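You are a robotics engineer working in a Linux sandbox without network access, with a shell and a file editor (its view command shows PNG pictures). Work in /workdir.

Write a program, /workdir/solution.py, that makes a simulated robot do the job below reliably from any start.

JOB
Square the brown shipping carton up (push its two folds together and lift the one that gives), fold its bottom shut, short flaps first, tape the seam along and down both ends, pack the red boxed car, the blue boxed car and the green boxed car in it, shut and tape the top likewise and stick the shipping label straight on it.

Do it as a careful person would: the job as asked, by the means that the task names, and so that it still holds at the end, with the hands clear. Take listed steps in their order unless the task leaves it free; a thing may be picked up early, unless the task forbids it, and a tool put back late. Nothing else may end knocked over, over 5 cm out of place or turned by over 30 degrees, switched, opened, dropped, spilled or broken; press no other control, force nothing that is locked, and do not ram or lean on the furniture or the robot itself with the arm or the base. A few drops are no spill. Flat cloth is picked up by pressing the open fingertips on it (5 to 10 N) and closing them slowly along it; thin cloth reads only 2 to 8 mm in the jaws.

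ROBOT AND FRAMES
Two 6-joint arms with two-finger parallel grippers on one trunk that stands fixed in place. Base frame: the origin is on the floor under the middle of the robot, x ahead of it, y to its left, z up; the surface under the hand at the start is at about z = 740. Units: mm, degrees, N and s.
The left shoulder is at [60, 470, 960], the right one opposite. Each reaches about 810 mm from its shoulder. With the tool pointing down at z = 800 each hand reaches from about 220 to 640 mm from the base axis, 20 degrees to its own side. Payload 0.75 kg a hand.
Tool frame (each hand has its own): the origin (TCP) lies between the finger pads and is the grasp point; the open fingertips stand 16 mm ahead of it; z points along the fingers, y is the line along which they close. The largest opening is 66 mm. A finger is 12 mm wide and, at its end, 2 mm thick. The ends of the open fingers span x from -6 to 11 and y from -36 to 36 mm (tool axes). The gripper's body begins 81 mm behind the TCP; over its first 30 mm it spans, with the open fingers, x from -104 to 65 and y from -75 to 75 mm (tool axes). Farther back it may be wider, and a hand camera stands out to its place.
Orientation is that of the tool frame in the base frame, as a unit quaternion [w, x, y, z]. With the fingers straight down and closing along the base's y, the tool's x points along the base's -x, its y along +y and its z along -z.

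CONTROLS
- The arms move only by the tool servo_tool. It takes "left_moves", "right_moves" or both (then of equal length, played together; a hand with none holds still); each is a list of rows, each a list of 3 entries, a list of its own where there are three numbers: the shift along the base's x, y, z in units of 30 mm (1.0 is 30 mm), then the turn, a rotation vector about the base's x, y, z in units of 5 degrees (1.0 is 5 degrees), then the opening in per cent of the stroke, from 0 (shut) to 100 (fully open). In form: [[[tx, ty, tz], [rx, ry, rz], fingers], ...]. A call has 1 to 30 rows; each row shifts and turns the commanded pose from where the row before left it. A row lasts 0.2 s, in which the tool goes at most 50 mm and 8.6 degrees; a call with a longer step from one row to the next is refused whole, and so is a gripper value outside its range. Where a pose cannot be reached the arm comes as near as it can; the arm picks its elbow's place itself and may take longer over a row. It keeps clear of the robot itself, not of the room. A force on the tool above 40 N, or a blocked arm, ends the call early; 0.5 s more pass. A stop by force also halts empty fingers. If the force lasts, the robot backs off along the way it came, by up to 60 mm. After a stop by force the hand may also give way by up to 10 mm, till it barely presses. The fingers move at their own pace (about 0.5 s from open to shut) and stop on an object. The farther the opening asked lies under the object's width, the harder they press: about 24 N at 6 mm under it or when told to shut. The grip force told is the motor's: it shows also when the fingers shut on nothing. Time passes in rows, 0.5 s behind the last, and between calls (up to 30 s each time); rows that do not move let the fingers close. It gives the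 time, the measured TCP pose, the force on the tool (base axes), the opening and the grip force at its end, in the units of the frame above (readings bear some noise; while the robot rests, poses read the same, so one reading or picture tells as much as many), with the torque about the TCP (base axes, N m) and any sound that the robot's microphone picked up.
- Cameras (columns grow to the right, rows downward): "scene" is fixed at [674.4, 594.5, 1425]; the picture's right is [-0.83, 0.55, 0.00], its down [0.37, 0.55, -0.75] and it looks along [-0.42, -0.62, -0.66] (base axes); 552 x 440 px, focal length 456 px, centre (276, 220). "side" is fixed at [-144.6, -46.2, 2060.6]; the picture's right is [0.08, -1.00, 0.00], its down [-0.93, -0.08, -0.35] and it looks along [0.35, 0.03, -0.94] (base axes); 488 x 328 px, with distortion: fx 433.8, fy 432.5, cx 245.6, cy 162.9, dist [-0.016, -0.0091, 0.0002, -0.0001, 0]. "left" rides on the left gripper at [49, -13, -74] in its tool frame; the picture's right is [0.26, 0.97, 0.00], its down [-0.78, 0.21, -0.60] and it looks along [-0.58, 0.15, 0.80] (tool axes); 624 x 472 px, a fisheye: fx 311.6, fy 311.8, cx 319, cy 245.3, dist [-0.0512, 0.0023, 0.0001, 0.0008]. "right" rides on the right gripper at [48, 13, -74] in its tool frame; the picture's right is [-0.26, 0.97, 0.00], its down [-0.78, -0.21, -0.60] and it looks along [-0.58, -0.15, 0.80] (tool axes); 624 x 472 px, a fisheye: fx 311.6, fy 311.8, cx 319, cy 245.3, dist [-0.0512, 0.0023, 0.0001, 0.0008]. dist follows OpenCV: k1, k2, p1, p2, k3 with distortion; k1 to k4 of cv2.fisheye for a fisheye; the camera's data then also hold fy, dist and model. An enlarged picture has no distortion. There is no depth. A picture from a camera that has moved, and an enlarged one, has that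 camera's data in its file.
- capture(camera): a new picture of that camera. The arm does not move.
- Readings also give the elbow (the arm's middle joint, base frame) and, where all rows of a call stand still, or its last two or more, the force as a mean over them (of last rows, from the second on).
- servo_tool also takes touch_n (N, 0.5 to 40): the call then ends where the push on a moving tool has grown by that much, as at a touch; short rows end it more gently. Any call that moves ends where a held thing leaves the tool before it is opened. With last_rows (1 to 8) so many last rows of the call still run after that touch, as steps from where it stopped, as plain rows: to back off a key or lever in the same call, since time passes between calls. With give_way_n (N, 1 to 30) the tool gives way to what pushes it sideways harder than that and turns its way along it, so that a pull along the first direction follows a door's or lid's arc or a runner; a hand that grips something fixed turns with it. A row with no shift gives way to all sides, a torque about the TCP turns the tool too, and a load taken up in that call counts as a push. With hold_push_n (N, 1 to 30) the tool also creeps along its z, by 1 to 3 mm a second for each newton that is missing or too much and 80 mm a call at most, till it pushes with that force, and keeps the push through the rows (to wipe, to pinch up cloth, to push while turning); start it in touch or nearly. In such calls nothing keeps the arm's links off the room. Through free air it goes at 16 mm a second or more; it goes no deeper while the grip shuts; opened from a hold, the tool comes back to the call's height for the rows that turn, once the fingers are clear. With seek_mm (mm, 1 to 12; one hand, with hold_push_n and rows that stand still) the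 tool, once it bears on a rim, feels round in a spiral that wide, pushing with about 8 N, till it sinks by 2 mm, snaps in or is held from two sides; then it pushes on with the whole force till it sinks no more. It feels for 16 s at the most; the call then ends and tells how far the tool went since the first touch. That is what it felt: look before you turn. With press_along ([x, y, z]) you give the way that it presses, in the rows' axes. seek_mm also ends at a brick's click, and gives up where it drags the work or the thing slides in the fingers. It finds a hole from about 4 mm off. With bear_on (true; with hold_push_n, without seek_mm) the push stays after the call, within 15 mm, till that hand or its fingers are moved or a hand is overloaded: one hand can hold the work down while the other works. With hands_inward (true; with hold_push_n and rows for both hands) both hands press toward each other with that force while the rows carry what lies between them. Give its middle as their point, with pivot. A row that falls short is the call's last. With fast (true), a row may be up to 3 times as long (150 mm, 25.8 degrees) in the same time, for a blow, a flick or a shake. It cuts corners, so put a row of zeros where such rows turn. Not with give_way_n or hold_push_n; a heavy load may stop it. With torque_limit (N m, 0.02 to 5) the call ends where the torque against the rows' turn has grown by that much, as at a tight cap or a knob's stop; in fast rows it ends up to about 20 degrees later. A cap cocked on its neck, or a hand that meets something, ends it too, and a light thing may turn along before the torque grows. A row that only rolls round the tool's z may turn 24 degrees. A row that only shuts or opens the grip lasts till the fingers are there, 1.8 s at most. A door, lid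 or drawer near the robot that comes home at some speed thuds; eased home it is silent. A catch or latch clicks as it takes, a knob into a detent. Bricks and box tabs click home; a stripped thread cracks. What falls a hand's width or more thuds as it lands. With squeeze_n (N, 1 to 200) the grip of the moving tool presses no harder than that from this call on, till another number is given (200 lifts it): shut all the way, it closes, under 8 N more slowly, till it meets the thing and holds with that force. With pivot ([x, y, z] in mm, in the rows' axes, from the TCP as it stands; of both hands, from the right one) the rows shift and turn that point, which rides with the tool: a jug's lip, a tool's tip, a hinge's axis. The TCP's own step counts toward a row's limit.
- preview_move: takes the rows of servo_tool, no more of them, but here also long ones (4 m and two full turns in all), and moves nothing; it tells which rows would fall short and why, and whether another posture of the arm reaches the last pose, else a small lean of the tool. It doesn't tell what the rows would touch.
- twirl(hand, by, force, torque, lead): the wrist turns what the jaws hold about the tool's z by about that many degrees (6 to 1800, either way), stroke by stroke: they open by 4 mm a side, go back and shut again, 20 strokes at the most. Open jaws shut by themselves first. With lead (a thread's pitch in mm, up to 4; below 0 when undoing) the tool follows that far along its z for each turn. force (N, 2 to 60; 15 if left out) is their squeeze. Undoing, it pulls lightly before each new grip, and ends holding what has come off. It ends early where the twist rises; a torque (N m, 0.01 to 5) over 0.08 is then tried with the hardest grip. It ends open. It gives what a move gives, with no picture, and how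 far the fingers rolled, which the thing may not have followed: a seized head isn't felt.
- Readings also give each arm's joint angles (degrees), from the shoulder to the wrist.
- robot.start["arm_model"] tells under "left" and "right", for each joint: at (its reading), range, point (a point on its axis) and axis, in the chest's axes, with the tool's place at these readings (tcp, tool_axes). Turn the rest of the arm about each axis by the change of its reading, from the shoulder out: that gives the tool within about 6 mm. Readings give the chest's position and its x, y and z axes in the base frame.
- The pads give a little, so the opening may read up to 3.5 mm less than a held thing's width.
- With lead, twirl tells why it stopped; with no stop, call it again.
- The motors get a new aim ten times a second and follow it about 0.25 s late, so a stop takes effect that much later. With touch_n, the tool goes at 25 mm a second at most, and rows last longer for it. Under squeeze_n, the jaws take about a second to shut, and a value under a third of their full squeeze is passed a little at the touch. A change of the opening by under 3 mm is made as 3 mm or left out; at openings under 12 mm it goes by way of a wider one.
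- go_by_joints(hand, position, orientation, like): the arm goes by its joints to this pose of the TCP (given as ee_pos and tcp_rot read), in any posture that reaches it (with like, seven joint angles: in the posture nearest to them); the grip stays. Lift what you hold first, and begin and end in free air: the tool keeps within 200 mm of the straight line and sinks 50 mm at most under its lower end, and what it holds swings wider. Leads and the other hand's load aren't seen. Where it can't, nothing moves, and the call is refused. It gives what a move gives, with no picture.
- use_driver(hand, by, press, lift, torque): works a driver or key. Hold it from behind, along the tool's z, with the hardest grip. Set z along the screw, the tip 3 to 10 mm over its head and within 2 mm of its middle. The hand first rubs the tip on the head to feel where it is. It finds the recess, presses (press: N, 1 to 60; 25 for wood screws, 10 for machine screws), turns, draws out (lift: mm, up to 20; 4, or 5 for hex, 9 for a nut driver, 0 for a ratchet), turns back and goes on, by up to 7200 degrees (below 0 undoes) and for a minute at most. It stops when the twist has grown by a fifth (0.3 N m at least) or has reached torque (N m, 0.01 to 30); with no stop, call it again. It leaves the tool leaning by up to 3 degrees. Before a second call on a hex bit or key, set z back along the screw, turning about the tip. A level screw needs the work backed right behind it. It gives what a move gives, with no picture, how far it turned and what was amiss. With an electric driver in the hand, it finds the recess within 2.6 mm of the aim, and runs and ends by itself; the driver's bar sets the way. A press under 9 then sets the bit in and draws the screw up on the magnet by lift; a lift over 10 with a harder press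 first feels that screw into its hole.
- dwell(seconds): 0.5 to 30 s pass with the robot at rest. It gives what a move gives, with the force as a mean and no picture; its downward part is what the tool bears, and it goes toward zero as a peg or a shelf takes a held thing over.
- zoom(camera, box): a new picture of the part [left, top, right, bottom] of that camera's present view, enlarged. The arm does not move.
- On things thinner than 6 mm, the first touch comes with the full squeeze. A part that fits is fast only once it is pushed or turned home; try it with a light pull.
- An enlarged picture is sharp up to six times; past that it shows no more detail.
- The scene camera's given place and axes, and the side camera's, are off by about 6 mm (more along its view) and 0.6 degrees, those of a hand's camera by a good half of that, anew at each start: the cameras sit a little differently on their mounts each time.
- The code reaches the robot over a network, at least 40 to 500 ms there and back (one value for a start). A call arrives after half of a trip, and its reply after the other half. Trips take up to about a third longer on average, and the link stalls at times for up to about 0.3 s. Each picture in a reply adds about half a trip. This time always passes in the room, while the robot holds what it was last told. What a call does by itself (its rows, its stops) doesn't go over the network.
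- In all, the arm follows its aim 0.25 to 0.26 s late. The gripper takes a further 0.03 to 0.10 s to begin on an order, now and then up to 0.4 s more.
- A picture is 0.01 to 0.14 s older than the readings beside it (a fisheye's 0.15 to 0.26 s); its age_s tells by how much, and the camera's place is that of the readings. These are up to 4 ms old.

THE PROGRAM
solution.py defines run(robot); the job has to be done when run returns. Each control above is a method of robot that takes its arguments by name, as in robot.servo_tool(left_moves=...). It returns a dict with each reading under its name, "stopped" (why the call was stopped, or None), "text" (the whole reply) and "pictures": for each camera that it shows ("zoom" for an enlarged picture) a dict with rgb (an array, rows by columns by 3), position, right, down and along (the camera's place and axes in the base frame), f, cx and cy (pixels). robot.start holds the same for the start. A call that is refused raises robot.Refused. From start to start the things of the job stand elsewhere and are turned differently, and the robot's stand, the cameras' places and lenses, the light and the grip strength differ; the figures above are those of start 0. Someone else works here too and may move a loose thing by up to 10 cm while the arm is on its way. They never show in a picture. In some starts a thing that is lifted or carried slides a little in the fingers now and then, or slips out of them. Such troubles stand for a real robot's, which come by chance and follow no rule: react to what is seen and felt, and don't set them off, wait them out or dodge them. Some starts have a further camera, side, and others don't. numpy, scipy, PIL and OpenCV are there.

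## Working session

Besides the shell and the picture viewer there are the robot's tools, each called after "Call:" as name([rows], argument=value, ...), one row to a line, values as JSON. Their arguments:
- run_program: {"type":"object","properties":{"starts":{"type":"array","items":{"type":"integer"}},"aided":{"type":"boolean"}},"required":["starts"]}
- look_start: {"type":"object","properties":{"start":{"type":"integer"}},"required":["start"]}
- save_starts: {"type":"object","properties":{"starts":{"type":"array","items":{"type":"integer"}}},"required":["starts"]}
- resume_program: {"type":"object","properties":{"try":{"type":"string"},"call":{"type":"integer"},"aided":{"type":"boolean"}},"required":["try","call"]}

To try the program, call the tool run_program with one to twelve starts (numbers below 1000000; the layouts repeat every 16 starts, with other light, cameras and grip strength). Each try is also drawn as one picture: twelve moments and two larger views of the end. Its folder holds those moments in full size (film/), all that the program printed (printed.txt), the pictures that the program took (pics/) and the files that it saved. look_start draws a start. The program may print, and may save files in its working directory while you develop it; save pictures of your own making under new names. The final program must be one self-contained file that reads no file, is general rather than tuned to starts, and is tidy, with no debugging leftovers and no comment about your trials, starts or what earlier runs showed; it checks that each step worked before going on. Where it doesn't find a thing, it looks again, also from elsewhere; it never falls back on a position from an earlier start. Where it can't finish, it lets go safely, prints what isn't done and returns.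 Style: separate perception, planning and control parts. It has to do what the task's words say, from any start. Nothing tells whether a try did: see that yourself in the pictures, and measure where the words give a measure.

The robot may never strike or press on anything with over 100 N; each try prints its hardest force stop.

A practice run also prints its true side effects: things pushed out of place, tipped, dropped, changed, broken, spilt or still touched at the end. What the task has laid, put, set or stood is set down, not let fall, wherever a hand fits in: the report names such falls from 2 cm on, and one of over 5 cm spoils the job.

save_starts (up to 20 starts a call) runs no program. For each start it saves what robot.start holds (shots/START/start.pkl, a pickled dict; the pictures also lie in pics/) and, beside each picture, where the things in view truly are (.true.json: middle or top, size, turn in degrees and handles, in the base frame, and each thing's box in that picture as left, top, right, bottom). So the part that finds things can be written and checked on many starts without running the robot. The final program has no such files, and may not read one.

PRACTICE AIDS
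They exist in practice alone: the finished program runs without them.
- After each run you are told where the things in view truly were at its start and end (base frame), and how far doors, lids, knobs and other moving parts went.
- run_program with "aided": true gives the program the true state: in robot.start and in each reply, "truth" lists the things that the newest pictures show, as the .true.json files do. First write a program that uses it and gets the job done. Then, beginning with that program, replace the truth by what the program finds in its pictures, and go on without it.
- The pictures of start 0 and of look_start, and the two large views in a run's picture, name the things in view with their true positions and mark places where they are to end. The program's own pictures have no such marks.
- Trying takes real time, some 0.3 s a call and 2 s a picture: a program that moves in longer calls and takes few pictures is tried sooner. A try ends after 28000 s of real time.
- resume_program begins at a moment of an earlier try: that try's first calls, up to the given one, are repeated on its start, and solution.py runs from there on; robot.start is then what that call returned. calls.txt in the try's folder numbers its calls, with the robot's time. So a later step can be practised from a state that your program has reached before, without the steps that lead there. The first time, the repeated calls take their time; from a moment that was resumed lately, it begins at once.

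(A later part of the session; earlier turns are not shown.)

```bash
cd /workdir; cat src/k_ctrl.py src/dev.py
```

```text
# ---------------------------------------------------------------- control

ROW_SECONDS = 0.2
STROKE = 66.0


class Trouble(Exception):
    """A step did not come off."""


class Arm:
    """One arm: where it truly is (pose), where it is meant to be (aim) and what it was told (sent).

    Its joints sag under gravity and stick within a dead band, so orders lead the aim by both."""

    SAG = vec(0.13, 0.143, 0.167, 0.58, 0.58, 0.58)
    GIVE = vec(0.68, 0.2, 0.19, 1.15, 0.45, 1.5)
    STICK = vec(0.14, 0.28, 0.26, 0.15, 0.15, 0.15)
    STICK_UNDER_LOAD = vec(0, 0.06, 0.03, 0.1, 0.1, 0.1)

    def __init__(self, side):
        self.side = side
        self.errors = ArmErrors(side)
        self.sent = None
        self.load = None
        self.nose = FINGERTIP
        self.burden = np.zeros((0, 4))
        self.grip = STROKE

    def read(self, reply):
        key = self.side + "_"
        self.reading = Pose(reply[key + "ee_pos"], from_quat(reply[key + "tcp_rot"]))
        self.joints = np.array(reply[key + "joint angles"], float)[[0, 1, 3, 4, 5, 6]]
        self.force = np.array(reply.get(key + "mean force", reply[key + "ft_force"]), float)
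        self.opening = float(reply[key + "opening"])
        if self.sent is None:
            self.give_in()

    @property
    def pose(self):
        return self.errors.tool(self.joints) @ arm_chain(self.side, self.joints)[2].inv() @ self.reading

    def hand(self, opening=None):
        """Balls that make up the hand and what it holds."""
        return np.concatenate([hand_balls(self.side, self.grip if opening is None else opening), self.burden])

    def balls(self):
        return arm_balls(self.side, self.posture, self.errors, self.hand())

    def give_in(self):
        """Take the present place as the aim, as the robot does after a stop."""
        self.sent, self.aim, self.posture = self.reading, self.pose, self.joints
        self.lean, self.trim, self.push = np.zeros(6), np.zeros(6), np.zeros(3)

    def recalibrate(self, errors):
        self.errors, self.aim = errors, errors.tool(self.posture)

    def order(self, aim, push):
        """Take on a new aim and a force to push with there; returns the pose to ask for."""
        joints = self.errors.joints(aim, self.posture)
        if joints is None:
            raise Trouble(f"the {self.side} arm cannot reach {aim.p.round()}")
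        own, lever = own_weight(self.side, joints), levers(self.side, joints, self.nose)
        borne = -lever @ push
        if self.load:
            borne += levers(self.side, joints, self.load[1])[:, 2] * -9.81 * self.load[0]
        bracing = self.GIVE * (lever @ (push - self.push))
        self.lean = np.clip(self.lean + (joints - self.posture + bracing) / 0.1, -1, 1)
        self.trim = self.trim * np.exp(-np.abs(joints - self.posture).max() / 25)
        self.aim, self.posture, self.push = aim, joints, push
        stick = self.STICK + self.STICK_UNDER_LOAD * np.abs(own + borne)
        return arm_chain(self.side, joints + self.lean * stick - self.SAG * own - self.GIVE * borne + self.trim)[2]

    def compliance(self):
        """How far (mm) the nose gives for each newton, as a matrix."""
        lever = levers(self.side, self.posture, self.nose)
        return lever.T @ (np.radians(self.GIVE)[:, None] * lever) * 1000

    def felt(self):
        """The force with which the nose pushes, from how the joints are deflected."""
        miss = self.posture - self.errors.joints(self.pose, self.posture)
        doubt = self.STICK + self.STICK_UNDER_LOAD * np.abs(own_weight(self.side, self.posture))
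        bends = levers(self.side, self.posture, self.nose) * (self.GIVE / doubt)[:, None]
        return self.push + np.linalg.solve(bends.T @ bends + np.eye(3) / 400, bends.T @ (miss / doubt))

    def row(self, aim, push):
        """The row of servo_tool that heads for an aim."""
        order = self.order(aim, push)
        shift, spun = order.p - self.sent.p, to_rotvec(order.R @ self.sent.R.T)
        shift *= min(1.0, 49.0 / max(np.linalg.norm(shift), 1e-9))
        spun *= min(1.0, 8.5 / max(np.linalg.norm(spun), 1e-9))
        self.sent = moved_camera(self.sent, np.append(shift, spun))
        return [np.round(shift / 30, 6).tolist(), np.round(spun / 5, 6).tolist(), self.grip / STROKE * 100]

    def correct(self):
        """Lead each joint further toward its aim by what it now falls short."""
        miss = np.clip(self.posture - self.errors.joints(self.pose, self.posture), -2, 2)
        astray = np.abs(miss) > 0.08
        self.trim = self.trim + np.where(astray & (self.lean * np.sign(miss) > 0.5), miss, 0)
        self.lean = np.where(astray, np.sign(miss), self.lean)


class Rig:
    """The robot's controls, in terms of true poses."""

    def __init__(self, robot):
        self.robot = robot
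        self.arms = {side: Arm(side) for side in SIDES}
        self.left, self.right = self.arms["left"], self.arms["right"]
        self.fixed = {name: View(picture) for name, picture in robot.start["pictures"].items()
                      if name not in SIDES}
        self.corrections = {name: Pose() for name in self.fixed}
        self.things = {}
        self.note(robot.start)

    def note(self, reply):
        self.reply = reply
        for arm in self.arms.values():
            arm.read(reply)
        return reply

    def steps(self, paths, speed, spin):
        """One aim per row for each hand, through its waypoints, the hands keeping step."""
        aims = {side: [self.arms[side].aim] for side in paths}
        for leg in range(max(len(path) for path in paths.values())):
            ends = {side: path[min(leg, len(path) - 1)] for side, path in paths.items()}
            gaps = [aims[side][-1].gap(end) for side, end in ends.items()]
            count = max(1, int(np.ceil(max(max(mm / speed, deg / spin) for mm, deg in gaps) / ROW_SECONDS)))
            for side, end in ends.items():
                start = aims[side][-1]
                aims[side] += [start.toward(end, (k + 1) / count) for k in range(count)]
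        return {side: poses[1:] for side, poses in aims.items()}

    def move(self, paths=None, grips=None, pushes=None, speed=180.0, spin=35.0, rest=0, **options):
        """Straight moves through waypoints, openings in mm, pushes in N; returns why they were stopped, or None."""
        paths = {side: [path] if isinstance(path, Pose) else list(path) for side, path in (paths or {}).items()}
        for side, grip in (grips or {}).items():
            self.arms[side].grip = float(np.clip(grip, 0, STROKE))
            paths.setdefault(side, [self.arms[side].aim])
        for side in pushes or {}:
            paths.setdefault(side, [self.arms[side].aim] * 3)
        return self.play(self.steps(paths, speed, spin), rest, pushes, **options)

    def play(self, aims, rest=0, pushes=None, **options):
        """Send one row for each aim; each hand's push changes evenly on the way."""
        plans = {}
        for side, poses in aims.items():
            now = self.arms[side].push
            plan = list(zip(poses, np.linspace(now, (pushes or {}).get(side, now), len(poses) + 1)[1:]))
            plans[side] = plan + plan[-1:] * rest
        for first in range(0, len(next(iter(plans.values()))), 30):
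            rows = {side + "_moves": [self.arms[side].row(aim, push) for aim, push in plan[first:first + 30]]
                    for side, plan in plans.items()}
            stopped = self.note(self.robot.servo_tool(**rows, **options))["stopped"]
            if stopped:
                for side in aims:
                    self.arms[side].give_in()
                return stopped
        return None

    def settle(self, *sides, within=1.5, tries=3):
        """Trim out what is left between aim and place."""
        for _ in range(tries):
            astray = [arm for arm in map(self.arms.get, sides) if max(arm.aim.gap(arm.pose)) > within]
            if not astray:
                return
            for arm in astray:
                arm.correct()
            self.play({arm.side: [arm.aim] for arm in astray}, rest=1)

    def room(self, side, without=(), opening=None, alone=False):
        """What an arm has to keep clear of, leaving out the things whose names begin as given."""
        arm, other = self.arms[side], self.arms[SIDES[side == "left"]]
        boxes = {name: box for name, box in {**FIXTURES, **self.things}.items() if not name.startswith(tuple(without))}
        return Room(side, arm.errors, arm.hand(opening), boxes, None if alone else other.balls())

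    def best_posture(self, side, poses, without=(), opening=None):
        """The posture at the first of these poses from which an arm follows them best, and the room it then has."""
        room, best = self.room(side, without, opening, alone=True), (None, -np.inf)
        poses = [a.toward(b, share) for a, b in zip(poses, poses[1:] + poses[-1:])
                 for share in np.arange(0, 1, 1 / np.ceil(max(np.divide(a.gap(b), (40, 15))) + 1e-6))]
        for first in self.arms[side].errors.solutions(poses[0]):
            postures = room.follow(poses, first)
            if postures:
                score = min(min(room.gaps(q).min(), 2 * joint_margin(q), 2 * (q[2] - 20), 2 * abs(q[4]) - 10, 30)
                            for q in postures)
                score -= np.abs(first - self.arms[side].posture).sum() / 100 + 12 * (first[4] < 0)
                best = max(best, (first, score), key=lambda pair: pair[1])
        return best

    def go(self, side, goal, grip=None, without=(), rest=0, pace=1.0):
        """Take an arm round all known things to a posture, or to a pose by its nearest posture."""
        arm = self.arms[side]
        room = self.room(side, without, None if grip is None else max(grip, arm.grip))
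        goals = [goal]
        if isinstance(goal, Pose):
            goals = sorted((q for q in arm.errors.solutions(goal) if joint_margin(q) > 2 and abs(q[4]) > WRIST_BENT),
                           key=lambda q: np.abs(q - arm.posture).sum())
        route = next(filter(None, (room.route(arm.posture, q) for q in goals)), None)
        if route is None:
            raise Trouble(f"the {side} arm finds no way")
        arm.grip = arm.grip if grip is None else grip
        stopped = self.travel(side, route, rest, pace)
        if stopped:
            raise Trouble(f"the {side} arm was stopped on its way: {stopped}")

    def travel(self, side, route, rest=0, pace=1.0):
        """Move by the joints through postures; where the wrist is nearly straight, rows won't do."""
        arm, postures = self.arms[side], []
        arm.trim = np.zeros(6)
        route = [arm.posture] + list(np.reshape(route, (-1, 6)))
        for a, b in zip(route, route[1:]):
            probes = [arm.errors.tool(q) for q in np.linspace(a, b, 9)]
            mm, deg = 8 * np.max([p.gap(q) for p, q in zip(probes, probes[1:])], axis=0)
            count = int(max(mm / 215, deg / 38, np.abs(b - a).max() / 46) / pace / ROW_SECONDS) + 1
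            postures += list(np.linspace(a, b, count + 1)[1:])
        while postures:
            bent = [q[4] * np.sign(arm.posture[4]) > WRIST_BENT for q in postures]
            count = bent.index(False) if False in bent else len(bent)
            rows, postures = [arm.errors.tool(q) for q in postures[:count]], postures[count:]
            stopped = rows and self.play({side: rows}, 0 if postures else rest, {side: np.zeros(3)})
            if postures and not stopped:
                beyond = [k for k, q in enumerate(postures) if abs(q[4]) > WRIST_BENT] or [len(postures) - 1]
                for count in beyond[:9:2]:
                    stopped = self.swing(side, postures[count])
                    if stopped != "refused":
                        break
                postures = postures[min(count + 1, len(postures) - 1):] if abs(arm.posture[4]) > WRIST_BENT else []
            if stopped:
                return stopped
        return None

    def swing(self, side, joints):
        """Go to a posture by the joints."""
        arm, pose = self.arms[side], arm_chain(side, joints)[2]
        try:
            stopped = self.note(self.robot.go_by_joints(
                hand=side, position=pose.p.tolist(), orientation=to_quat(pose.R),
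                like=np.insert(joints, 2, 0.0).tolist()))["stopped"]
        except self.robot.Refused:
            return "refused"
        arm.give_in()
        if not stopped:
            arm.sent, arm.aim, arm.posture = pose, arm.errors.tool(joints), joints
        return stopped

    def place(self, camera, view):
        """Give a view its true camera pose."""
        if camera in self.arms:
            arm = self.arms[camera]
            view.mount = arm.reading.inv() @ view.pose
            lens = hand_camera(camera)
            view.pose = arm.pose @ lens @ arm.errors.mount @ lens.inv() @ view.mount
        else:
            view.pose = self.corrections[camera] @ view.pose
        return view

    def look(self, camera):
        return self.place(camera, View(self.robot.capture(camera=camera)["pictures"][camera]))

    def look_closer(self, camera, point, radius):
        """An enlarged picture from a fixed camera of a ball about a point; None if it is out of view."""
        whole = self.fixed[camera]
        half = whole.f[0] * radius / np.linalg.norm(point - whole.pose.p)
        centre = whole.pixels(point)
        box = np.append(np.maximum(centre - half, 0), np.minimum(centre + half, whole.size))
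        if min(box[2:] - box[:2]) < 20:
            return None
        return self.place(camera, View(self.robot.zoom(camera=camera, box=box.round().tolist())["pictures"]["zoom"]))

# ---------------------------------------------------------------- dev helpers
import pickle, time, sys
from PIL import Image
np.set_printoptions(precision=1, suppress=True, linewidth=200)
_log=None
def log(*a):
    global _log
    if _log is None: _log=open('log.txt','w')
    print(*a,file=_log,flush=True)
def save_view(v, name, **extra):
    Image.fromarray(v.rgb).save(name + '.png')
    d=dict(p=v.pose.p,R=v.pose.R,f=v.f,c=v.c,fisheye=v.fisheye,dist=v.dist); d.update(extra)
    pickle.dump(d, open(name + '.pkl', 'wb'))
def load_view(name):
    name=name[:-4] if name.endswith(('.png','.pkl')) else name
    d=pickle.load(open(name+'.pkl','rb'))
    v=View.__new__(View); v.rgb=np.array(Image.open(name+'.png').convert('RGB'))
    v.pose=Pose(d['p'],d['R']); v.f=d['f']; v.c=d['c']; v.fisheye=d['fisheye']; v.dist=d['dist']; v.size=vec(v.rgb.shape[1],v.rgb.shape[0]); v.extra=d
    return v
def short(n): return n.replace('brown shipping ','').replace('carton ','')
class Spy:
    """counts calls, keeps truth"""
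    def __init__(s,robot): s._r=robot; s.start=robot.start; s.Refused=robot.Refused; s.n=0; s.truth={}; s.fresh={}; s.take(robot.start)
    def take(s,r):
        if 'truth' in r: s.fresh={short(t['name']):t for t in r['truth']}; s.truth.update(s.fresh)
    def __getattr__(s,k):
        f=getattr(s._r,k)
        def g(**kw):
            r=f(**kw); s.n+=1; s.take(r); return r
        return g
def snap(rig, cam, name, at=None, radius=200):
    v=rig.look(cam) if at is None else rig.look_closer(cam,np.asarray(at,float),radius)
    save_view(v,name,arms={s:(a.pose.p,a.pose.R,a.joints,a.opening,a.force) for s,a in rig.arms.items()},truth=dict(rig.robot.truth),cam=cam)
    return v
def _enc(v):
    if isinstance(v,Pose): return ('POSE',v.p,v.R)
    if isinstance(v,Box): return ('BOX',v.frame.p,v.frame.R,v.half*2)
    if isinstance(v,ArmErrors): return ('ERR',v.side,v.values)
    if isinstance(v,dict): return {k:_enc(x) for k,x in v.items()}
    if isinstance(v,list): return [_enc(x) for x in v]
    if type(v).__name__ in globals() and hasattr(v,'__dict__') and not isinstance(v,(View,type)): return ('OBJ',type(v).__name__,_enc(v.__dict__))
    return v
def _dec(v):
    if isinstance(v,tuple) and v and isinstance(v[0],str):
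        if v[0]=='POSE': return Pose(*v[1:])
        if v[0]=='BOX': return Box(Pose(*v[1:3]),v[3])
        if v[0]=='ERR': return ArmErrors(*v[1:])
        if v[0]=='OBJ': o=object.__new__(globals()[v[1]]); o.__dict__.update(_dec(v[2])); return o
    if isinstance(v,dict): return {k:_dec(x) for k,x in v.items()}
    if isinstance(v,list): return [_dec(x) for x in v]
    return v
class DevRig(Rig):
    """stores its state before each move so that any call can be resumed"""
    def keep(s):
        n=s.robot.n
        if n==getattr(s,'kept',None): return
        s.kept=n
        with open('states.pkl','ab') as f:
            pickle.dump((n,dict(arms={k:_enc(a.__dict__) for k,a in s.arms.items()},corr=_enc(s.corrections),things=_enc(s.things),truth=s.robot.truth,kw=_enc(s.kw),
              fixed={k:_enc({a:b for a,b in v.__dict__.items() if a in('pose','f','c','fisheye','dist','size')}) for k,v in s.fixed.items()})),f)
    def move(s,*a,**k): s.keep(); return Rig.move(s,*a,**k)
    def go(s,*a,**k): s.keep(); return Rig.go(s,*a,**k)
    def play(s,*a,**k): s.keep(); return Rig.play(s,*a,**k)
def mark(rig,name,**kw):
    rig.kw.update(kw); rig.note(rig.robot.dwell(seconds=0.5)); rig.keep(); log('MARK',name,'call',rig.robot.n,'clock',rig.reply['clock'])
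def mkrig(robot,ck=None,call=None):
    robot=Spy(robot)
    if ck is None: rig=DevRig(robot); rig.kw={}; return rig
    robot.start=dict(robot.start); robot.start.setdefault('pictures',{}); rig=DevRig(robot); rig.fixed={}
    if call is None:
        d=pickle.load(open('/workdir/runs/'+ck+'.pkl','rb')); robot.n=d['n']; P=lambda v: Pose(*v) if isinstance(v,tuple) else v
        for s,a in d['arms'].items(): rig.arms[s].__dict__.update({k:(ArmErrors(s,v) if k=='errors' else P(v)) for k,v in a.items()})
        for k,v in d['fixed'].items(): w=View.__new__(View); w.__dict__={a:P(b) for a,b in v.items()}; rig.fixed[k]=w
        rig.corrections={k:Pose(*v) for k,v in d['corr'].items()}; rig.things={k:Box(Pose(*v[:2]),v[2]) for k,v in d.get('things',{}).items()}; rig.kw=d['kw']
    else:
        with open('/workdir/runs/'+ck+'/states.pkl','rb') as f:
            while True:
                n,d=pickle.load(f)
                if n>=call: break
        robot.n=call
        for s,a in d['arms'].items(): rig.arms[s].__dict__.update(_dec(a))
        for k,v in d['fixed'].items(): w=View.__new__(View); w.__dict__=_dec(v); rig.fixed[k]=w
        rig.corrections=_dec(d['corr']); rig.things=_dec(d['things']); rig.kw=_dec(d['kw'])
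    robot.truth={**d['truth'],**robot.truth}; rig.note(robot.start)
    return rig
def st(rig,tag='',stop=None,sides=SIDES):
    s=f'{tag} #{rig.robot.n} '
    for k in sides:
        a=rig.arms[k]; s+=f'|{k[0]} p{a.pose.p} e{a.pose.p-a.aim.p}{to_rotvec(a.pose.R@a.aim.R.T)} F{a.force.round().astype(int)} o{a.opening}'
    snd=[l for l in rig.reply['text'].split('\n') if not l.startswith(('left_','right_','clock','chest','left joints allow','right joints allow','stopped'))]
    log(' '.join(s.split()), stop or '', snd or '')
def angles(rig,cam='side',kinds=('carton',)):
    rig.robot.capture(camera=cam); T=dict(rig.robot.fresh)
    if 'carton' not in T or not any(k in T for k in ('left wall','right wall')): rig.robot.capture(camera='scene'); T.update(rig.robot.fresh)
    if 'left wall' not in T and 'right wall' in T: T['left wall']=T['right wall']
    s=' '.join(''.join(w[0] for w in k.split())+'=%g'%t['now'] for k,t in sorted(T.items()) if 'now' in t and abs(t['now'])>0.9 and k not in ('back wall','right wall'))
    for k in kinds:
        if k in T: t=T[k]; s+=f" {k}{[int(x) for x in t.get('centre',t.get('top'))]} y{t['yaw']:.0f} t{t.get('tilt','')}"
    log('    ',s)
def tip_pose(point,R,tip=(3,0,17)): return Pose(np.asarray(point,float)-R@vec(*tip),R)
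def tthings(rig):
    for k,t in rig.robot.truth.items():
        if 'size' in t and 'centre' in t and k not in('carton','shipping label'): rig.things[k]=Box(Pose(t['centre'],rot_z(t['yaw'])),t['size'])
def tight(rig,side,pose,without=(),opening=None):
    room=rig.room(side,without,opening); out=[]
    for q in rig.arms[side].errors.solutions(pose):
        g=room.gaps(q); n=room.names+['arm']; out.append(f"{q.round().astype(int)} m{joint_margin(q):.0f} "+' '.join(f'{n[k]}:{g[k]:.0f}' for k in np.argsort(g)[:3]))
    log('tight',side,' | '.join(out))
def film(rig,at,radius=260,cams=('scene',)):
    rig.nf=getattr(rig,'nf',0)+1
    for c in cams: snap(rig,c,f'f{rig.nf:02d}{c}',at if c in rig.fixed else None,radius)

def zoomh(rig,cam,name,box):
    v=rig.place(cam,View(rig.robot.zoom(camera=cam,box=np.clip(box,0,(624,472,624,472)).tolist())['pictures']['zoom']))
    save_view(v,name,arms={s:(a.pose.p,a.pose.R,a.joints,a.opening,a.force) for s,a in rig.arms.items()},truth=dict(rig.robot.truth),cam=cam); return v
def tcarton(rig):
    t=rig.robot.truth['carton']; return Pose(t['centre'][:2]+[740],rot_z(t['yaw']))
def tg(rig,cam='side'):
    rig.robot.capture(camera=cam); t=rig.robot.fresh.get('red tape gun')
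    if not t: rig.robot.capture(camera='right'); t=rig.robot.fresh.get('red tape gun')
    if t:
        c,h=rig.right.pose.local(t['centre']),rig.right.pose.local(t['handles'][0]); d=c-h
        log('    gun c',c,'h',h,'droop %.1f side %.1f'%(np.degrees(np.arctan2(d[2],d[0])),np.degrees(np.arcsin(d[1]/np.linalg.norm(d)))),[k for k in rig.robot.fresh if 'tape' in k and 'gun' not in k])
ROLLER=vec(138,-36,29)
def gun_balls(H):
    b=[Box.between(Pose(),(-157,-11,14),(-27,11,44)).balls(),Box.between(Pose(),(-5,-15,0),(75,65,58)).balls(30),np.array([(34+40*np.cos(a),25+40*np.sin(a),z,15) for a in np.linspace(0,6.28,12) for z in (14,44)]),np.array([(x,y,z,r) for x,y,r in((138,-36,12.5),(126,-15,10),(103,-5,14)) for z in (10,29,48)])]
    return placed(H,np.concatenate(b))
def gun_at(point,s,phi):
    x=-(np.cos(np.radians(phi))*s+np.sin(np.radians(phi))*EZ); R=axes_zx(np.cross(EZ,s),x); return Pose(point-R@ROLLER,R)
def true_hold(rig,cam='side'):
    rig.robot.capture(camera=cam); t=rig.robot.truth['red tape gun']
    c,h=rig.right.pose.local(t['centre']),rig.right.pose.local(t['handles'][0]); d=c-h
    R=axes_zx(np.cross(d,-EY),d); R=R@rot_z(-10.25); H=Pose((c+h)/2-R@vec(-47,8.5,29),R); a=rig.right
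    a.burden=gun_balls(H); a.load=(0.25,H.at(10,10,25)); a.nose=H.at(ROLLER); return H
def wrench_torques(k,q,F,M):
    e,w,t=arm_chain(k,q); s=SIDE[k]; base=rot_z(s*q[0]); fore=base@rot_y(q[1]+q[2])
    axes=np.array([s*EZ,base[:,1],base[:,1],s*fore[:,2],fore@rot_z(s*q[3])[:,1],s*t.z]); piv=np.array([shoulder(k)]*2+[e,w,w,w])
    return ((np.cross(t.p-piv,F)/1000+M)*axes).sum(1)
JD=[]
def jdata(rig,sides=SIDES,tag=0):
    for k in sides:
        a=rig.arms[k]; qc=nearest_joints(k,a.sent,a.joints); q=nearest_joints(k,a.reading,a.joints)
        JD.append((k,q,qc,wrench_torques(k,q,np.array(rig.reply[k+'_ft_force']),np.array(rig.reply[k+'_moment'])),a.lean.copy(),tag))
    pickle.dump(JD,open('jd.pkl','wb'))
```

```bash
cd /workdir; cat src/c_perc.py src/g_post.py src/p_job.py src/h_fold.py src/i_turn.py src/j_pack.py
```

```text
# ---------------------------------------------------------------- perception: colours and edges

TABLE = 740.0
LONG, SHORT, TALL = 200.0, 145.0, 106.0
LONG_FLAP, SHORT_FLAP, CARD = 73.0, 70.0, 3.0


def sample(image, pixels):
    """Bilinear look-up of an array of pixels."""
    grid = np.asarray(pixels, np.float32)
    flat = grid if grid.ndim == 3 else grid.reshape(1, -1, 2)
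    out = cv2.remap(image, flat[..., 0], flat[..., 1], cv2.INTER_LINEAR, borderMode=cv2.BORDER_REPLICATE)
    return out.reshape(grid.shape[:-1] + image.shape[2:])


def colours(view):
    """Brightness, warmth (red over blue) and redness (red over green) of each pixel."""
    if not hasattr(view, "light"):
        rgb = cv2.GaussianBlur(view.rgb.astype(np.float32), (0, 0), 0.7)
        total = rgb.sum(-1) + 30
        view.light = rgb.mean(-1)
        view.warmth = (rgb[..., 0] - rgb[..., 2]) / total
        view.redness = (rgb[..., 0] - rgb[..., 1]) / total
    return view.light, view.warmth, view.redness


def card_mask(view):
    light, warmth, redness = colours(view)
    return (warmth > 0.105) & (redness > 0.04) & (redness < 0.8 * warmth) & (light > 30)


def plan_view(view, image, frame, xs, ys):
    """An image resampled onto the x-y plane of a frame (rows along x), and where the camera sees it."""
    X, Y = np.meshgrid(xs, ys, indexing="ij")
    points = frame.at(np.stack([X, Y, 0 * X], -1))
    pixels = view.pixels(points)
    seen = view.inside(pixels) & (view.pose.local(points)[..., 2] > 0)
    return sample(image, pixels), seen


def edge_normals(view, pose, points, tangents, outward):
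    """Pixels of edge points and the outward normals of the edges in the picture."""
    pixels = view.pixels(points, pose)
    along = view.pixels(points + tangents, pose) - pixels
    normals = np.stack([along[:, 1], -along[:, 0]], -1)
    normals /= np.maximum(np.linalg.norm(normals, axis=1, keepdims=True), 1e-9)
    sign = ((view.pixels(points + outward, pose) - pixels) * normals).sum(1)
    return pixels, normals * np.where(sign < 0, -1, 1)[:, None]


def find_card_edges(view, pixels, normals, reach):
    """Where card ends against a light ground, searched along the normals."""
    light, warmth, _ = colours(view)
    steps = np.arange(-reach - 4, reach + 4.01, 0.5)
    probes = pixels[:, None] + normals[:, None] * steps[None, :, None]
    warm, bright = sample(warmth, probes), sample(light, probes)
    fall = (warm[:, 4:-12] - warm[:, 12:-4]) * (bright[:, 16:] > 0.7 * bright[:, :-16])
    rows, best = np.arange(len(pixels)), fall.argmax(1)
    window = warm[rows[:, None], best[:, None] + np.arange(17)]
    level = (window[:, :8].max(1) + window[:, -1]) / 2
    above = window - level[:, None]
    crossing = (above[:, :-1] >= 0) & (above[:, 1:] < 0)
    k = np.where(crossing, np.abs(np.arange(16) - 7.5), 99).argmin(1)
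    share = above[rows, k] / np.maximum(above[rows, k] - above[rows, k + 1], 1e-6)
    found = pixels + normals * (steps[best + k] + 0.5 * share)[:, None]
    good = (crossing.any(1) & (fall[rows, best] > 0.04) & (best > 0) & (best < fall.shape[1] - 1)
            & (window[:, :8].max(1) > 0.09) & view.inside(found, 6))
    return found, good


# ---------------------------------------------------------------- perception: the flat carton

def flat_outline():
    """Upper and lower rim points, tangents and normals of the flat carton, in its own frame."""
    left, right, lift = -LONG / 2, LONG / 2 + SHORT, 5.0
    long_v, short_v = TALL / 2 + LONG_FLAP + 0.4, TALL / 2 + SHORT_FLAP + 0.2
    edges = [((left - 0.4, -48), (left - 0.4, 48), (-1, 0)), ((right + 0.3, -48), (right + 0.3, 48), (1, 0))]
    for s in (-1, 1):
        edges += [((left + 3.1, 58 * s), (left + 3.1, 118 * s), (-1, 0)),
                  ((right - 3.3, 58 * s), (right - 3.3, 118 * s), (1, 0)),
                  ((left + 8, long_v * s), (right - 7, long_v * s), (0, s))]
    rims, tangents, normals = [], [], []
    for a, b, normal in edges:
        a, b = vec(*a), vec(*b)
        for u, v in np.linspace(a, b, int(np.linalg.norm(b - a) / 6) + 1):
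            on_end = normal[0] == 0
            upper_v = np.sign(v) * short_v if on_end and u < left + SHORT else v
            lower_v = np.sign(v) * short_v if on_end and u > LONG / 2 else v
            rims.append([(u, upper_v, 9.5 + 3.3 * min(1, (u - left) / SHORT)),
                         (u, lower_v, 0.3 + lift * max(0, (u - LONG / 2) / SHORT))])
            tangents.append(np.append(unit(b - a), 0))
            normals.append((*normal, 0))
    return np.array(rims), np.array(tangents), np.array(normals, float)


FLAT_OUTLINE = flat_outline()


def spot_flat_carton(views):
    """Rough frame of the flat carton (x across the folds, to the right) and how well it fits, 0 to 1."""
    cell = 5.0
    xs, ys = np.arange(50, 850, cell), np.arange(-500, 500, cell)
    votes = np.zeros((len(xs), len(ys)), np.float32)
    for view in views:
        card = card_mask(view)
        ballot = np.where(card, 1.0, np.where(colours(view)[0] > 100, -1.0, 0.0)).astype(np.float32)
        plan, seen = plan_view(view, ballot, Pose((0, 0, TABLE + 9)), xs, ys)
        votes += plan * seen
    votes = np.clip(votes, -1, 1)
    X, Y = np.meshgrid(*[np.arange(-50, 51) * cell] * 2, indexing="ij")
    best = None
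    for yaw in np.arange(-180, 0, 2.0):
        u = np.abs(X * heading(yaw)[0] + Y * heading(yaw)[1]) - (LONG + SHORT) / 2
        v = np.abs(X * heading(yaw + 90)[0] + Y * heading(yaw + 90)[1]) - TALL / 2 - LONG_FLAP
        beyond = np.maximum(u, v)
        kernel = np.where(beyond < 0, 1.0, np.where(beyond < 25, -1.0, 0.0)).astype(np.float32)
        score = cv2.filter2D(votes, -1, kernel / np.abs(kernel).sum(), borderType=cv2.BORDER_CONSTANT)
        i, j = np.unravel_index(score.argmax(), score.shape)
        if best is None or score[i, j] > best[0]:
            best = (float(score[i, j]), vec(xs[i], ys[j], TABLE) - heading(yaw) * SHORT / 2, yaw)
    return Pose(best[1], rot_z(best[2])), best[0]


def moved_camera(pose, values):
    return Pose(pose.p + values[:3], from_rotvec(values[3:]) @ pose.R)


def sight_flat_carton(view, frame, doubt):
    """The camera's pose in the flat carton's frame, with a weight matrix; None if the outline won't fit."""
    rims, tangents, outward = FLAT_OUTLINE
    camera = frame.inv() @ view.pose
    values = np.zeros(6)
    for reach in [r for r in (45, 25, 12) if r <= 2 * doubt] + [6, 4, 4]:
        pose, scale = moved_camera(camera, values), max(0.5, reach / 6.5)
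        pixels, normals = edge_normals(view, pose, rims[:, 0], tangents, outward)
        lower = view.pixels(rims[:, 1], pose)
        outer = ((lower - pixels) * normals).sum(1) > 0
        found, good = find_card_edges(view, np.where(outer[:, None], lower, pixels), normals, reach)
        if good.sum() < 50:
            return None
        points = np.where(outer[:, None], rims[:, 1], rims[:, 0])[good]

        def misfit(x):
            across = ((view.pixels(points, moved_camera(camera, x)) - found[good]) * normals[good]).sum(1)
            return np.append(across, x / vec(30, 30, 30, 10, 10, 10) * scale)

        fit = least_squares(misfit, values, loss="cauchy", f_scale=scale, max_nfev=25)
        values = fit.x
    close = np.abs(fit.fun[:-6]) < 1.0
    sides = {tuple(n) for n in outward[good][close] if (outward[good][close] == n).all(1).sum() >= 8}
    if close.sum() < 60 or close.mean() < 0.7 or len(sides) < 3:
        return None
    weight = np.linalg.cholesky(fit.jac[:-6].T @ fit.jac[:-6] + 1e-6 * np.eye(6)).T / 3
    return moved_camera(camera, values), weight


def sighting_misfit(sighting, frame, camera):
    seen, weight = sighting
    camera = frame.inv() @ camera
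    return weight @ np.append(camera.p - seen.p, to_rotvec(camera.R @ seen.R.T))


def calibrate_arms(shots, frame, errors):
    """Both arms' errors and the carton's frame that explain the sightings; also each one's misfit.

    A shot is (side, joint readings, camera in the tool's frame, sighting)."""
    spread = np.tile(ArmErrors.SPREAD, 2)

    def unpack(x):
        values = (x[3:] * spread).reshape(2, -1)
        return (frame @ nudge(vec(x[0], x[1], 0, 0, 0, x[2])),
                {side: ArmErrors(side, v) for side, v in zip(SIDES, values)})

    def misfit(x):
        carton, arms = unpack(x)
        return np.concatenate([x[3:], x[:3] / 100] + [
            sighting_misfit(sighting, carton, arms[side].tool(joints) @ mount @ arms[side].mount)
            for side, joints, mount, sighting in shots])

    start = np.concatenate([np.zeros(3)] + [errors[side].values / ArmErrors.SPREAD for side in SIDES])
    fit = least_squares(misfit, start, max_nfev=6)
    fit = least_squares(misfit, fit.x, loss="soft_l1", f_scale=2.0, max_nfev=8)
    return (*unpack(fit.x), np.linalg.norm(fit.fun[len(start):].reshape(-1, 6), axis=1))


def calibrate_fixed_camera(view, frame, sighting):
    """The rigid correction that puts a fixed camera where it sees the carton from."""
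    def misfit(x):
        return np.append(sighting_misfit(sighting, frame, moved_camera(view.pose, x)),
                         x / vec(6, 6, 6, .6, .6, .6))

    return moved_camera(view.pose, least_squares(misfit, np.zeros(6)).x) @ view.pose.inv()


# ---------------------------------------------------------------- planning: postures

DOWN = rot_y(180)
HAND_CORNERS = np.array([(x, y, z) for x in (-104, 65) for y in (-75, 75) for z in (-81, -140)]
                        + [(0, y, 16) for y in (-36, 36)], float)


def rest_joints(side):
    """A posture out of the way, high over the arm's own side."""
    pose = Pose((300, -430 * SIDE[side], 1040), rot_z(15 * SIDE[side]) @ DOWN)
    return arm_solutions(side, pose)[0]


def camera_at(side, eye, target, down):
    """The tool pose that has the hand's camera look from eye at target, the fingers showing toward down."""
    along = unit(target - eye)
    right = unit(np.cross(down, along))
    return Pose(eye, np.column_stack([right, np.cross(along, right), along])) @ hand_camera(side).inv()


def survey_postures(side, carton, count):
    """Postures, as unlike as may be, from which a hand's camera sees the whole flat carton."""
    middle = carton.at(SHORT / 2, 0, 10)
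    found = []
    for bearing in range(0, 360, 30):
        for elevation, distance in ((85, 290), (62, 290), (42, 330), (65, 380)):
            eye = middle + distance * turn(heading(bearing - 90), elevation) @ heading(bearing)
            for roll in range(0, 360, 30):
                pose = camera_at(side, eye, middle, heading(roll) + 0.01 * EZ)
                pose = pose.turned(pose.y, -12, about=eye)
                corners = pose.at(HAND_CORNERS)
                if corners[:, 2].min() < TABLE + 140 or carton.local(corners)[:, 1].max() > 170:
                    continue
                found += [q for q in arm_solutions(side, pose)
                          if joint_margin(q) > 12 and abs(q[3]) < 80 and abs(q[4]) > 15 and q[2] > 40]
    found = np.array(found)
    scaled = found * vec(2, 1.5, 1, 1, 1, 0.5)
    chosen = [int(np.abs(found[:, 3:] - vec(0, 70, 0)).sum(1).argmin())]
    while len(chosen) < count:
        chosen.append(int(np.linalg.norm(scaled[:, None] - scaled[chosen], axis=2).min(1).argmax()))
    tour = chosen[:1]
    while len(tour) < count:
        tour.append(min(set(chosen) - set(tour), key=lambda k: np.abs(found[k] - found[tour[-1]]).max()))
    return found[tour]


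# ---------------------------------------------------------------- the job

def survey(rig):
    """Find the flat carton and use it to calibrate both arms and the fixed cameras."""
    views = [View(picture) for picture in rig.robot.start["pictures"].values()]
    for side in SIDES:
        rig.swing(side, rest_joints(side))
    carton, _ = spot_flat_carton(views + [rig.look(name) for name in rig.fixed])
    errors, shots = {side: ArmErrors(side) for side in SIDES}, []
    for side in SIDES:
        arm, known = rig.arms[side], 0
        for joints in survey_postures(side, carton, 9):
            rig.travel(side, joints, rest=2)
            view = rig.look(side)
            sighting = sight_flat_carton(view, carton, 45 if known < 3 else 25)
            log(side, joints, arm.joints - joints, sighting is not None)
            if sighting:
                exact = nearest_joints(side, arm.reading, arm.joints)
                shots.append((side, exact, view.mount, sighting))
                known += 1
                if known <= 3:
                    carton, errors, _ = calibrate_arms(shots, carton, errors)
                    arm.recalibrate(errors[side])
        rig.travel(side, rest_joints(side))
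    carton, errors, misfits = calibrate_arms(shots, carton, errors)
    log(misfits, carton.p, yaw_of(carton.x), [e.values for e in errors.values()])
    for side in SIDES:
        rig.arms[side].recalibrate(errors[side])
    for name in rig.fixed:
        view = rig.look_closer(name, carton.at(SHORT / 2, 0, 0), 260)
        sighting = view and sight_flat_carton(view, carton, 45)
        if sighting:
            rig.corrections[name] = calibrate_fixed_camera(view, carton, sighting)
            log(name, (rig.corrections[name] @ view.pose).gap(view.pose))
    return carton


# ---------------------------------------------------------------- planning: the standing carton's flaps
#
# The rim is a frame in the middle of the open end, level with the long flaps' creases, x along the seam
# and toward the right hand. A flap's angle is 0 upright and 90 shut.

RIM_ON_FLAPS, RIM_ON_BOTTOM = TABLE + 179.7, TABLE + 108.5
CAMERA_EDGE, TIP_MIDDLE, BACK_EDGE = vec(9, 0, 17), vec(3.2, 0, 17), vec(-2.5, 0, 17)


def reaching(point, R, nose=TIP_MIDDLE):
    """The tool pose with these axes that has its nose at a point."""
    return Pose(point - R @ nose, R)


class Flap:
    """One flap, by its crease and the level direction that leads out of the carton there."""

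    def __init__(self, rim, out, long):
        self.out, self.along = out, np.cross(EZ, out)
        self.crease = rim.p + (out * 74.4 if long else out * 101.9 - 3.8 * EZ)

    def inward(self, angle):
        """The direction in which the flap is pushed."""
        return turn(self.along, -angle) @ -self.out

    def face(self, angle, radius):
        """A point on the outer face."""
        return self.crease + turn(self.along, -angle) @ EZ * radius - 1.9 * self.inward(angle)

    def hand(self, angle, radius, lean, camera_out=False, skew=0.0):
        """The pose in which a hand that leans outward has its fingertips on the flap."""
        R = rot_z(skew) @ axes_zx(turn(self.along, lean) @ -EZ, (EZ - self.out) * (-1 if camera_out else 1))
        rocked = 5.8 * abs(np.sin(np.radians(90 - angle - lean)))
        return reaching(self.face(angle, radius), R).advanced(-rocked)


def standing_box(rim, flaps=LONG_FLAP):
    return Box.between(rim, (-105, -78, TABLE - rim.p[2]), (105, 78, flaps))


# ---------------------------------------------------------------- planning: turning the carton over
#
# The body is a frame in the middle between the walls, x along the seam and z toward the open end.

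HALF_BODY = vec(103.75, 76.25, 55.2)
OPEN_END = 126.4
BODY_CORNERS = np.array([(x, y, z) for x in (-HALF_BODY[0], HALF_BODY[0]) for y in (-HALF_BODY[1], HALF_BODY[1])
                         for z in (-HALF_BODY[2], OPEN_END)])


def set_on_table(body, height=0.0):
    return body.shifted(0, 0, TABLE + height - body.at(BODY_CORNERS)[:, 2].min())


def body_box(body):
    return Box.between(body, BODY_CORNERS[0], BODY_CORNERS[-1])


class QuarterTurn:
    """Both hands press the long walls at one spot and roll the carton over by a right angle."""

    def __init__(self, body, spot, goal, lean):
        self.body, self.spot, self.goal, self.lean = body, spot, goal, lean
        self.camera = goal.R.T @ -EZ
        self.facing = {"left": np.sign(body.y[1]), "right": -np.sign(body.y[1])}

    def carton(self, share, height):
        """The body part of the way round, so high over the table."""
        R = self.body.toward(self.goal, share).R
        spot = (1 - share) * self.body.at(self.spot) + share * self.goal.at(self.spot)
        return set_on_table(Pose(spot - R @ self.spot, R), height)

    def inward(self, side, share):
        return -self.facing[side] * self.carton(share, 0).y

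    def hand(self, side, share, height=0.0, gap=0.0):
        body, inward = self.carton(share, height), self.inward(side, share)
        lean = self.lean * max(0.0, 4 * share - 3)
        R = axes_zx(turn(np.cross(EZ, inward), lean) @ inward, body.R @ self.camera)
        return reaching(body.at(self.spot) - inward * (HALF_BODY[1] + gap + 0.1 * lean), R)

    def path(self, side):
        """From touching the walls to just before the carton is set down."""
        return [self.hand(side, share, 20) for share in np.linspace(0, 1, 7)]


def quarter_turns(body, station, sense):
    """The two turns that take the carton from standing on its flaps to standing on its bottom at the station."""
    axis = station.y * np.sign(station.y @ body.y)
    down = np.column_stack([np.cross(axis, -EZ), axis, -EZ])
    middle, upright = (set_on_table(Pose(station.p, turn(station.y, sense * angle) @ down)) for angle in (90, 180))
    along = 45 * np.sign(middle.x[2])
    return QuarterTurn(body, vec(along, 0, -21), middle, 0), QuarterTurn(middle, vec(along, 0, 37), upright, 12)


# ---------------------------------------------------------------- planning: the tape gun
#
# The gun's frame lies on the outer face of its side plate, x along the handle toward the roller and z along the roller.

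def gun_boxes(gun):
    return {"gun handle": Box.between(gun, (-158, -12, 0), (-20, 12, 45)),
            "gun roll": Box.between(gun, (-21, -30, 0), (89, 80, 58)),
            "gun nose": Box.between(gun, (80, -50, 0), (152, 15, 58))}


# ---------------------------------------------------------------- planning: packing
#
# A car's frame lies in the middle of its box, x along it. The hand takes it by one end and leans over the other,
# which keeps the hand's body between the flaps.

CAR = vec(122, 52, 43)
FLOOR = TABLE + 7.6
PACKING_TILT, PACKING_OFFSET = 28.0, -38.0
BERTHS = ((61.0, 31.0), (-61.0, -31.0), (0.0, 0.0))


def car_grip(car, tilt=PACKING_TILT, offset=PACKING_OFFSET, depth=19.0):
    return reaching(car.at(offset, 0, CAR[2] / 2 - depth), axes_zx(turn(car.y, tilt) @ -car.z, car.x))


def berth(rim, index, height=0.0):
    """Where a car is let go: across the carton, and at its ends rolled so that the hand leans to the middle."""
    along, roll = BERTHS[index]
    R = turn(rim.y, -roll) @ rim.R @ rot_z(90)
    return Pose(vec(*rim.at(along, 0, 0)[:2], FLOOR + height + np.abs(R[2]) @ CAR / 2), R)


def open_carton_boxes(rim, long_angle, short_angle=0.0):
    boxes = {}
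    for k, (out, long) in enumerate(((rim.x, False), (rim.y, True), (-rim.x, False), (-rim.y, True))):
        flap, half = Flap(rim, out, long), LONG / 2 if long else SHORT / 2
        wall = Pose(flap.crease, np.column_stack([out, flap.along, EZ]))
        boxes[f"carton wall {k}"] = Box.between(wall, (-2, -half, -TALL), (2, half, 0))
        boxes[f"carton flap {k}"] = Box.between(wall.turned(flap.along, -(long_angle if long else short_angle)),
                                                (-2, -half, 0), (2, half, 74))
    return boxes
```

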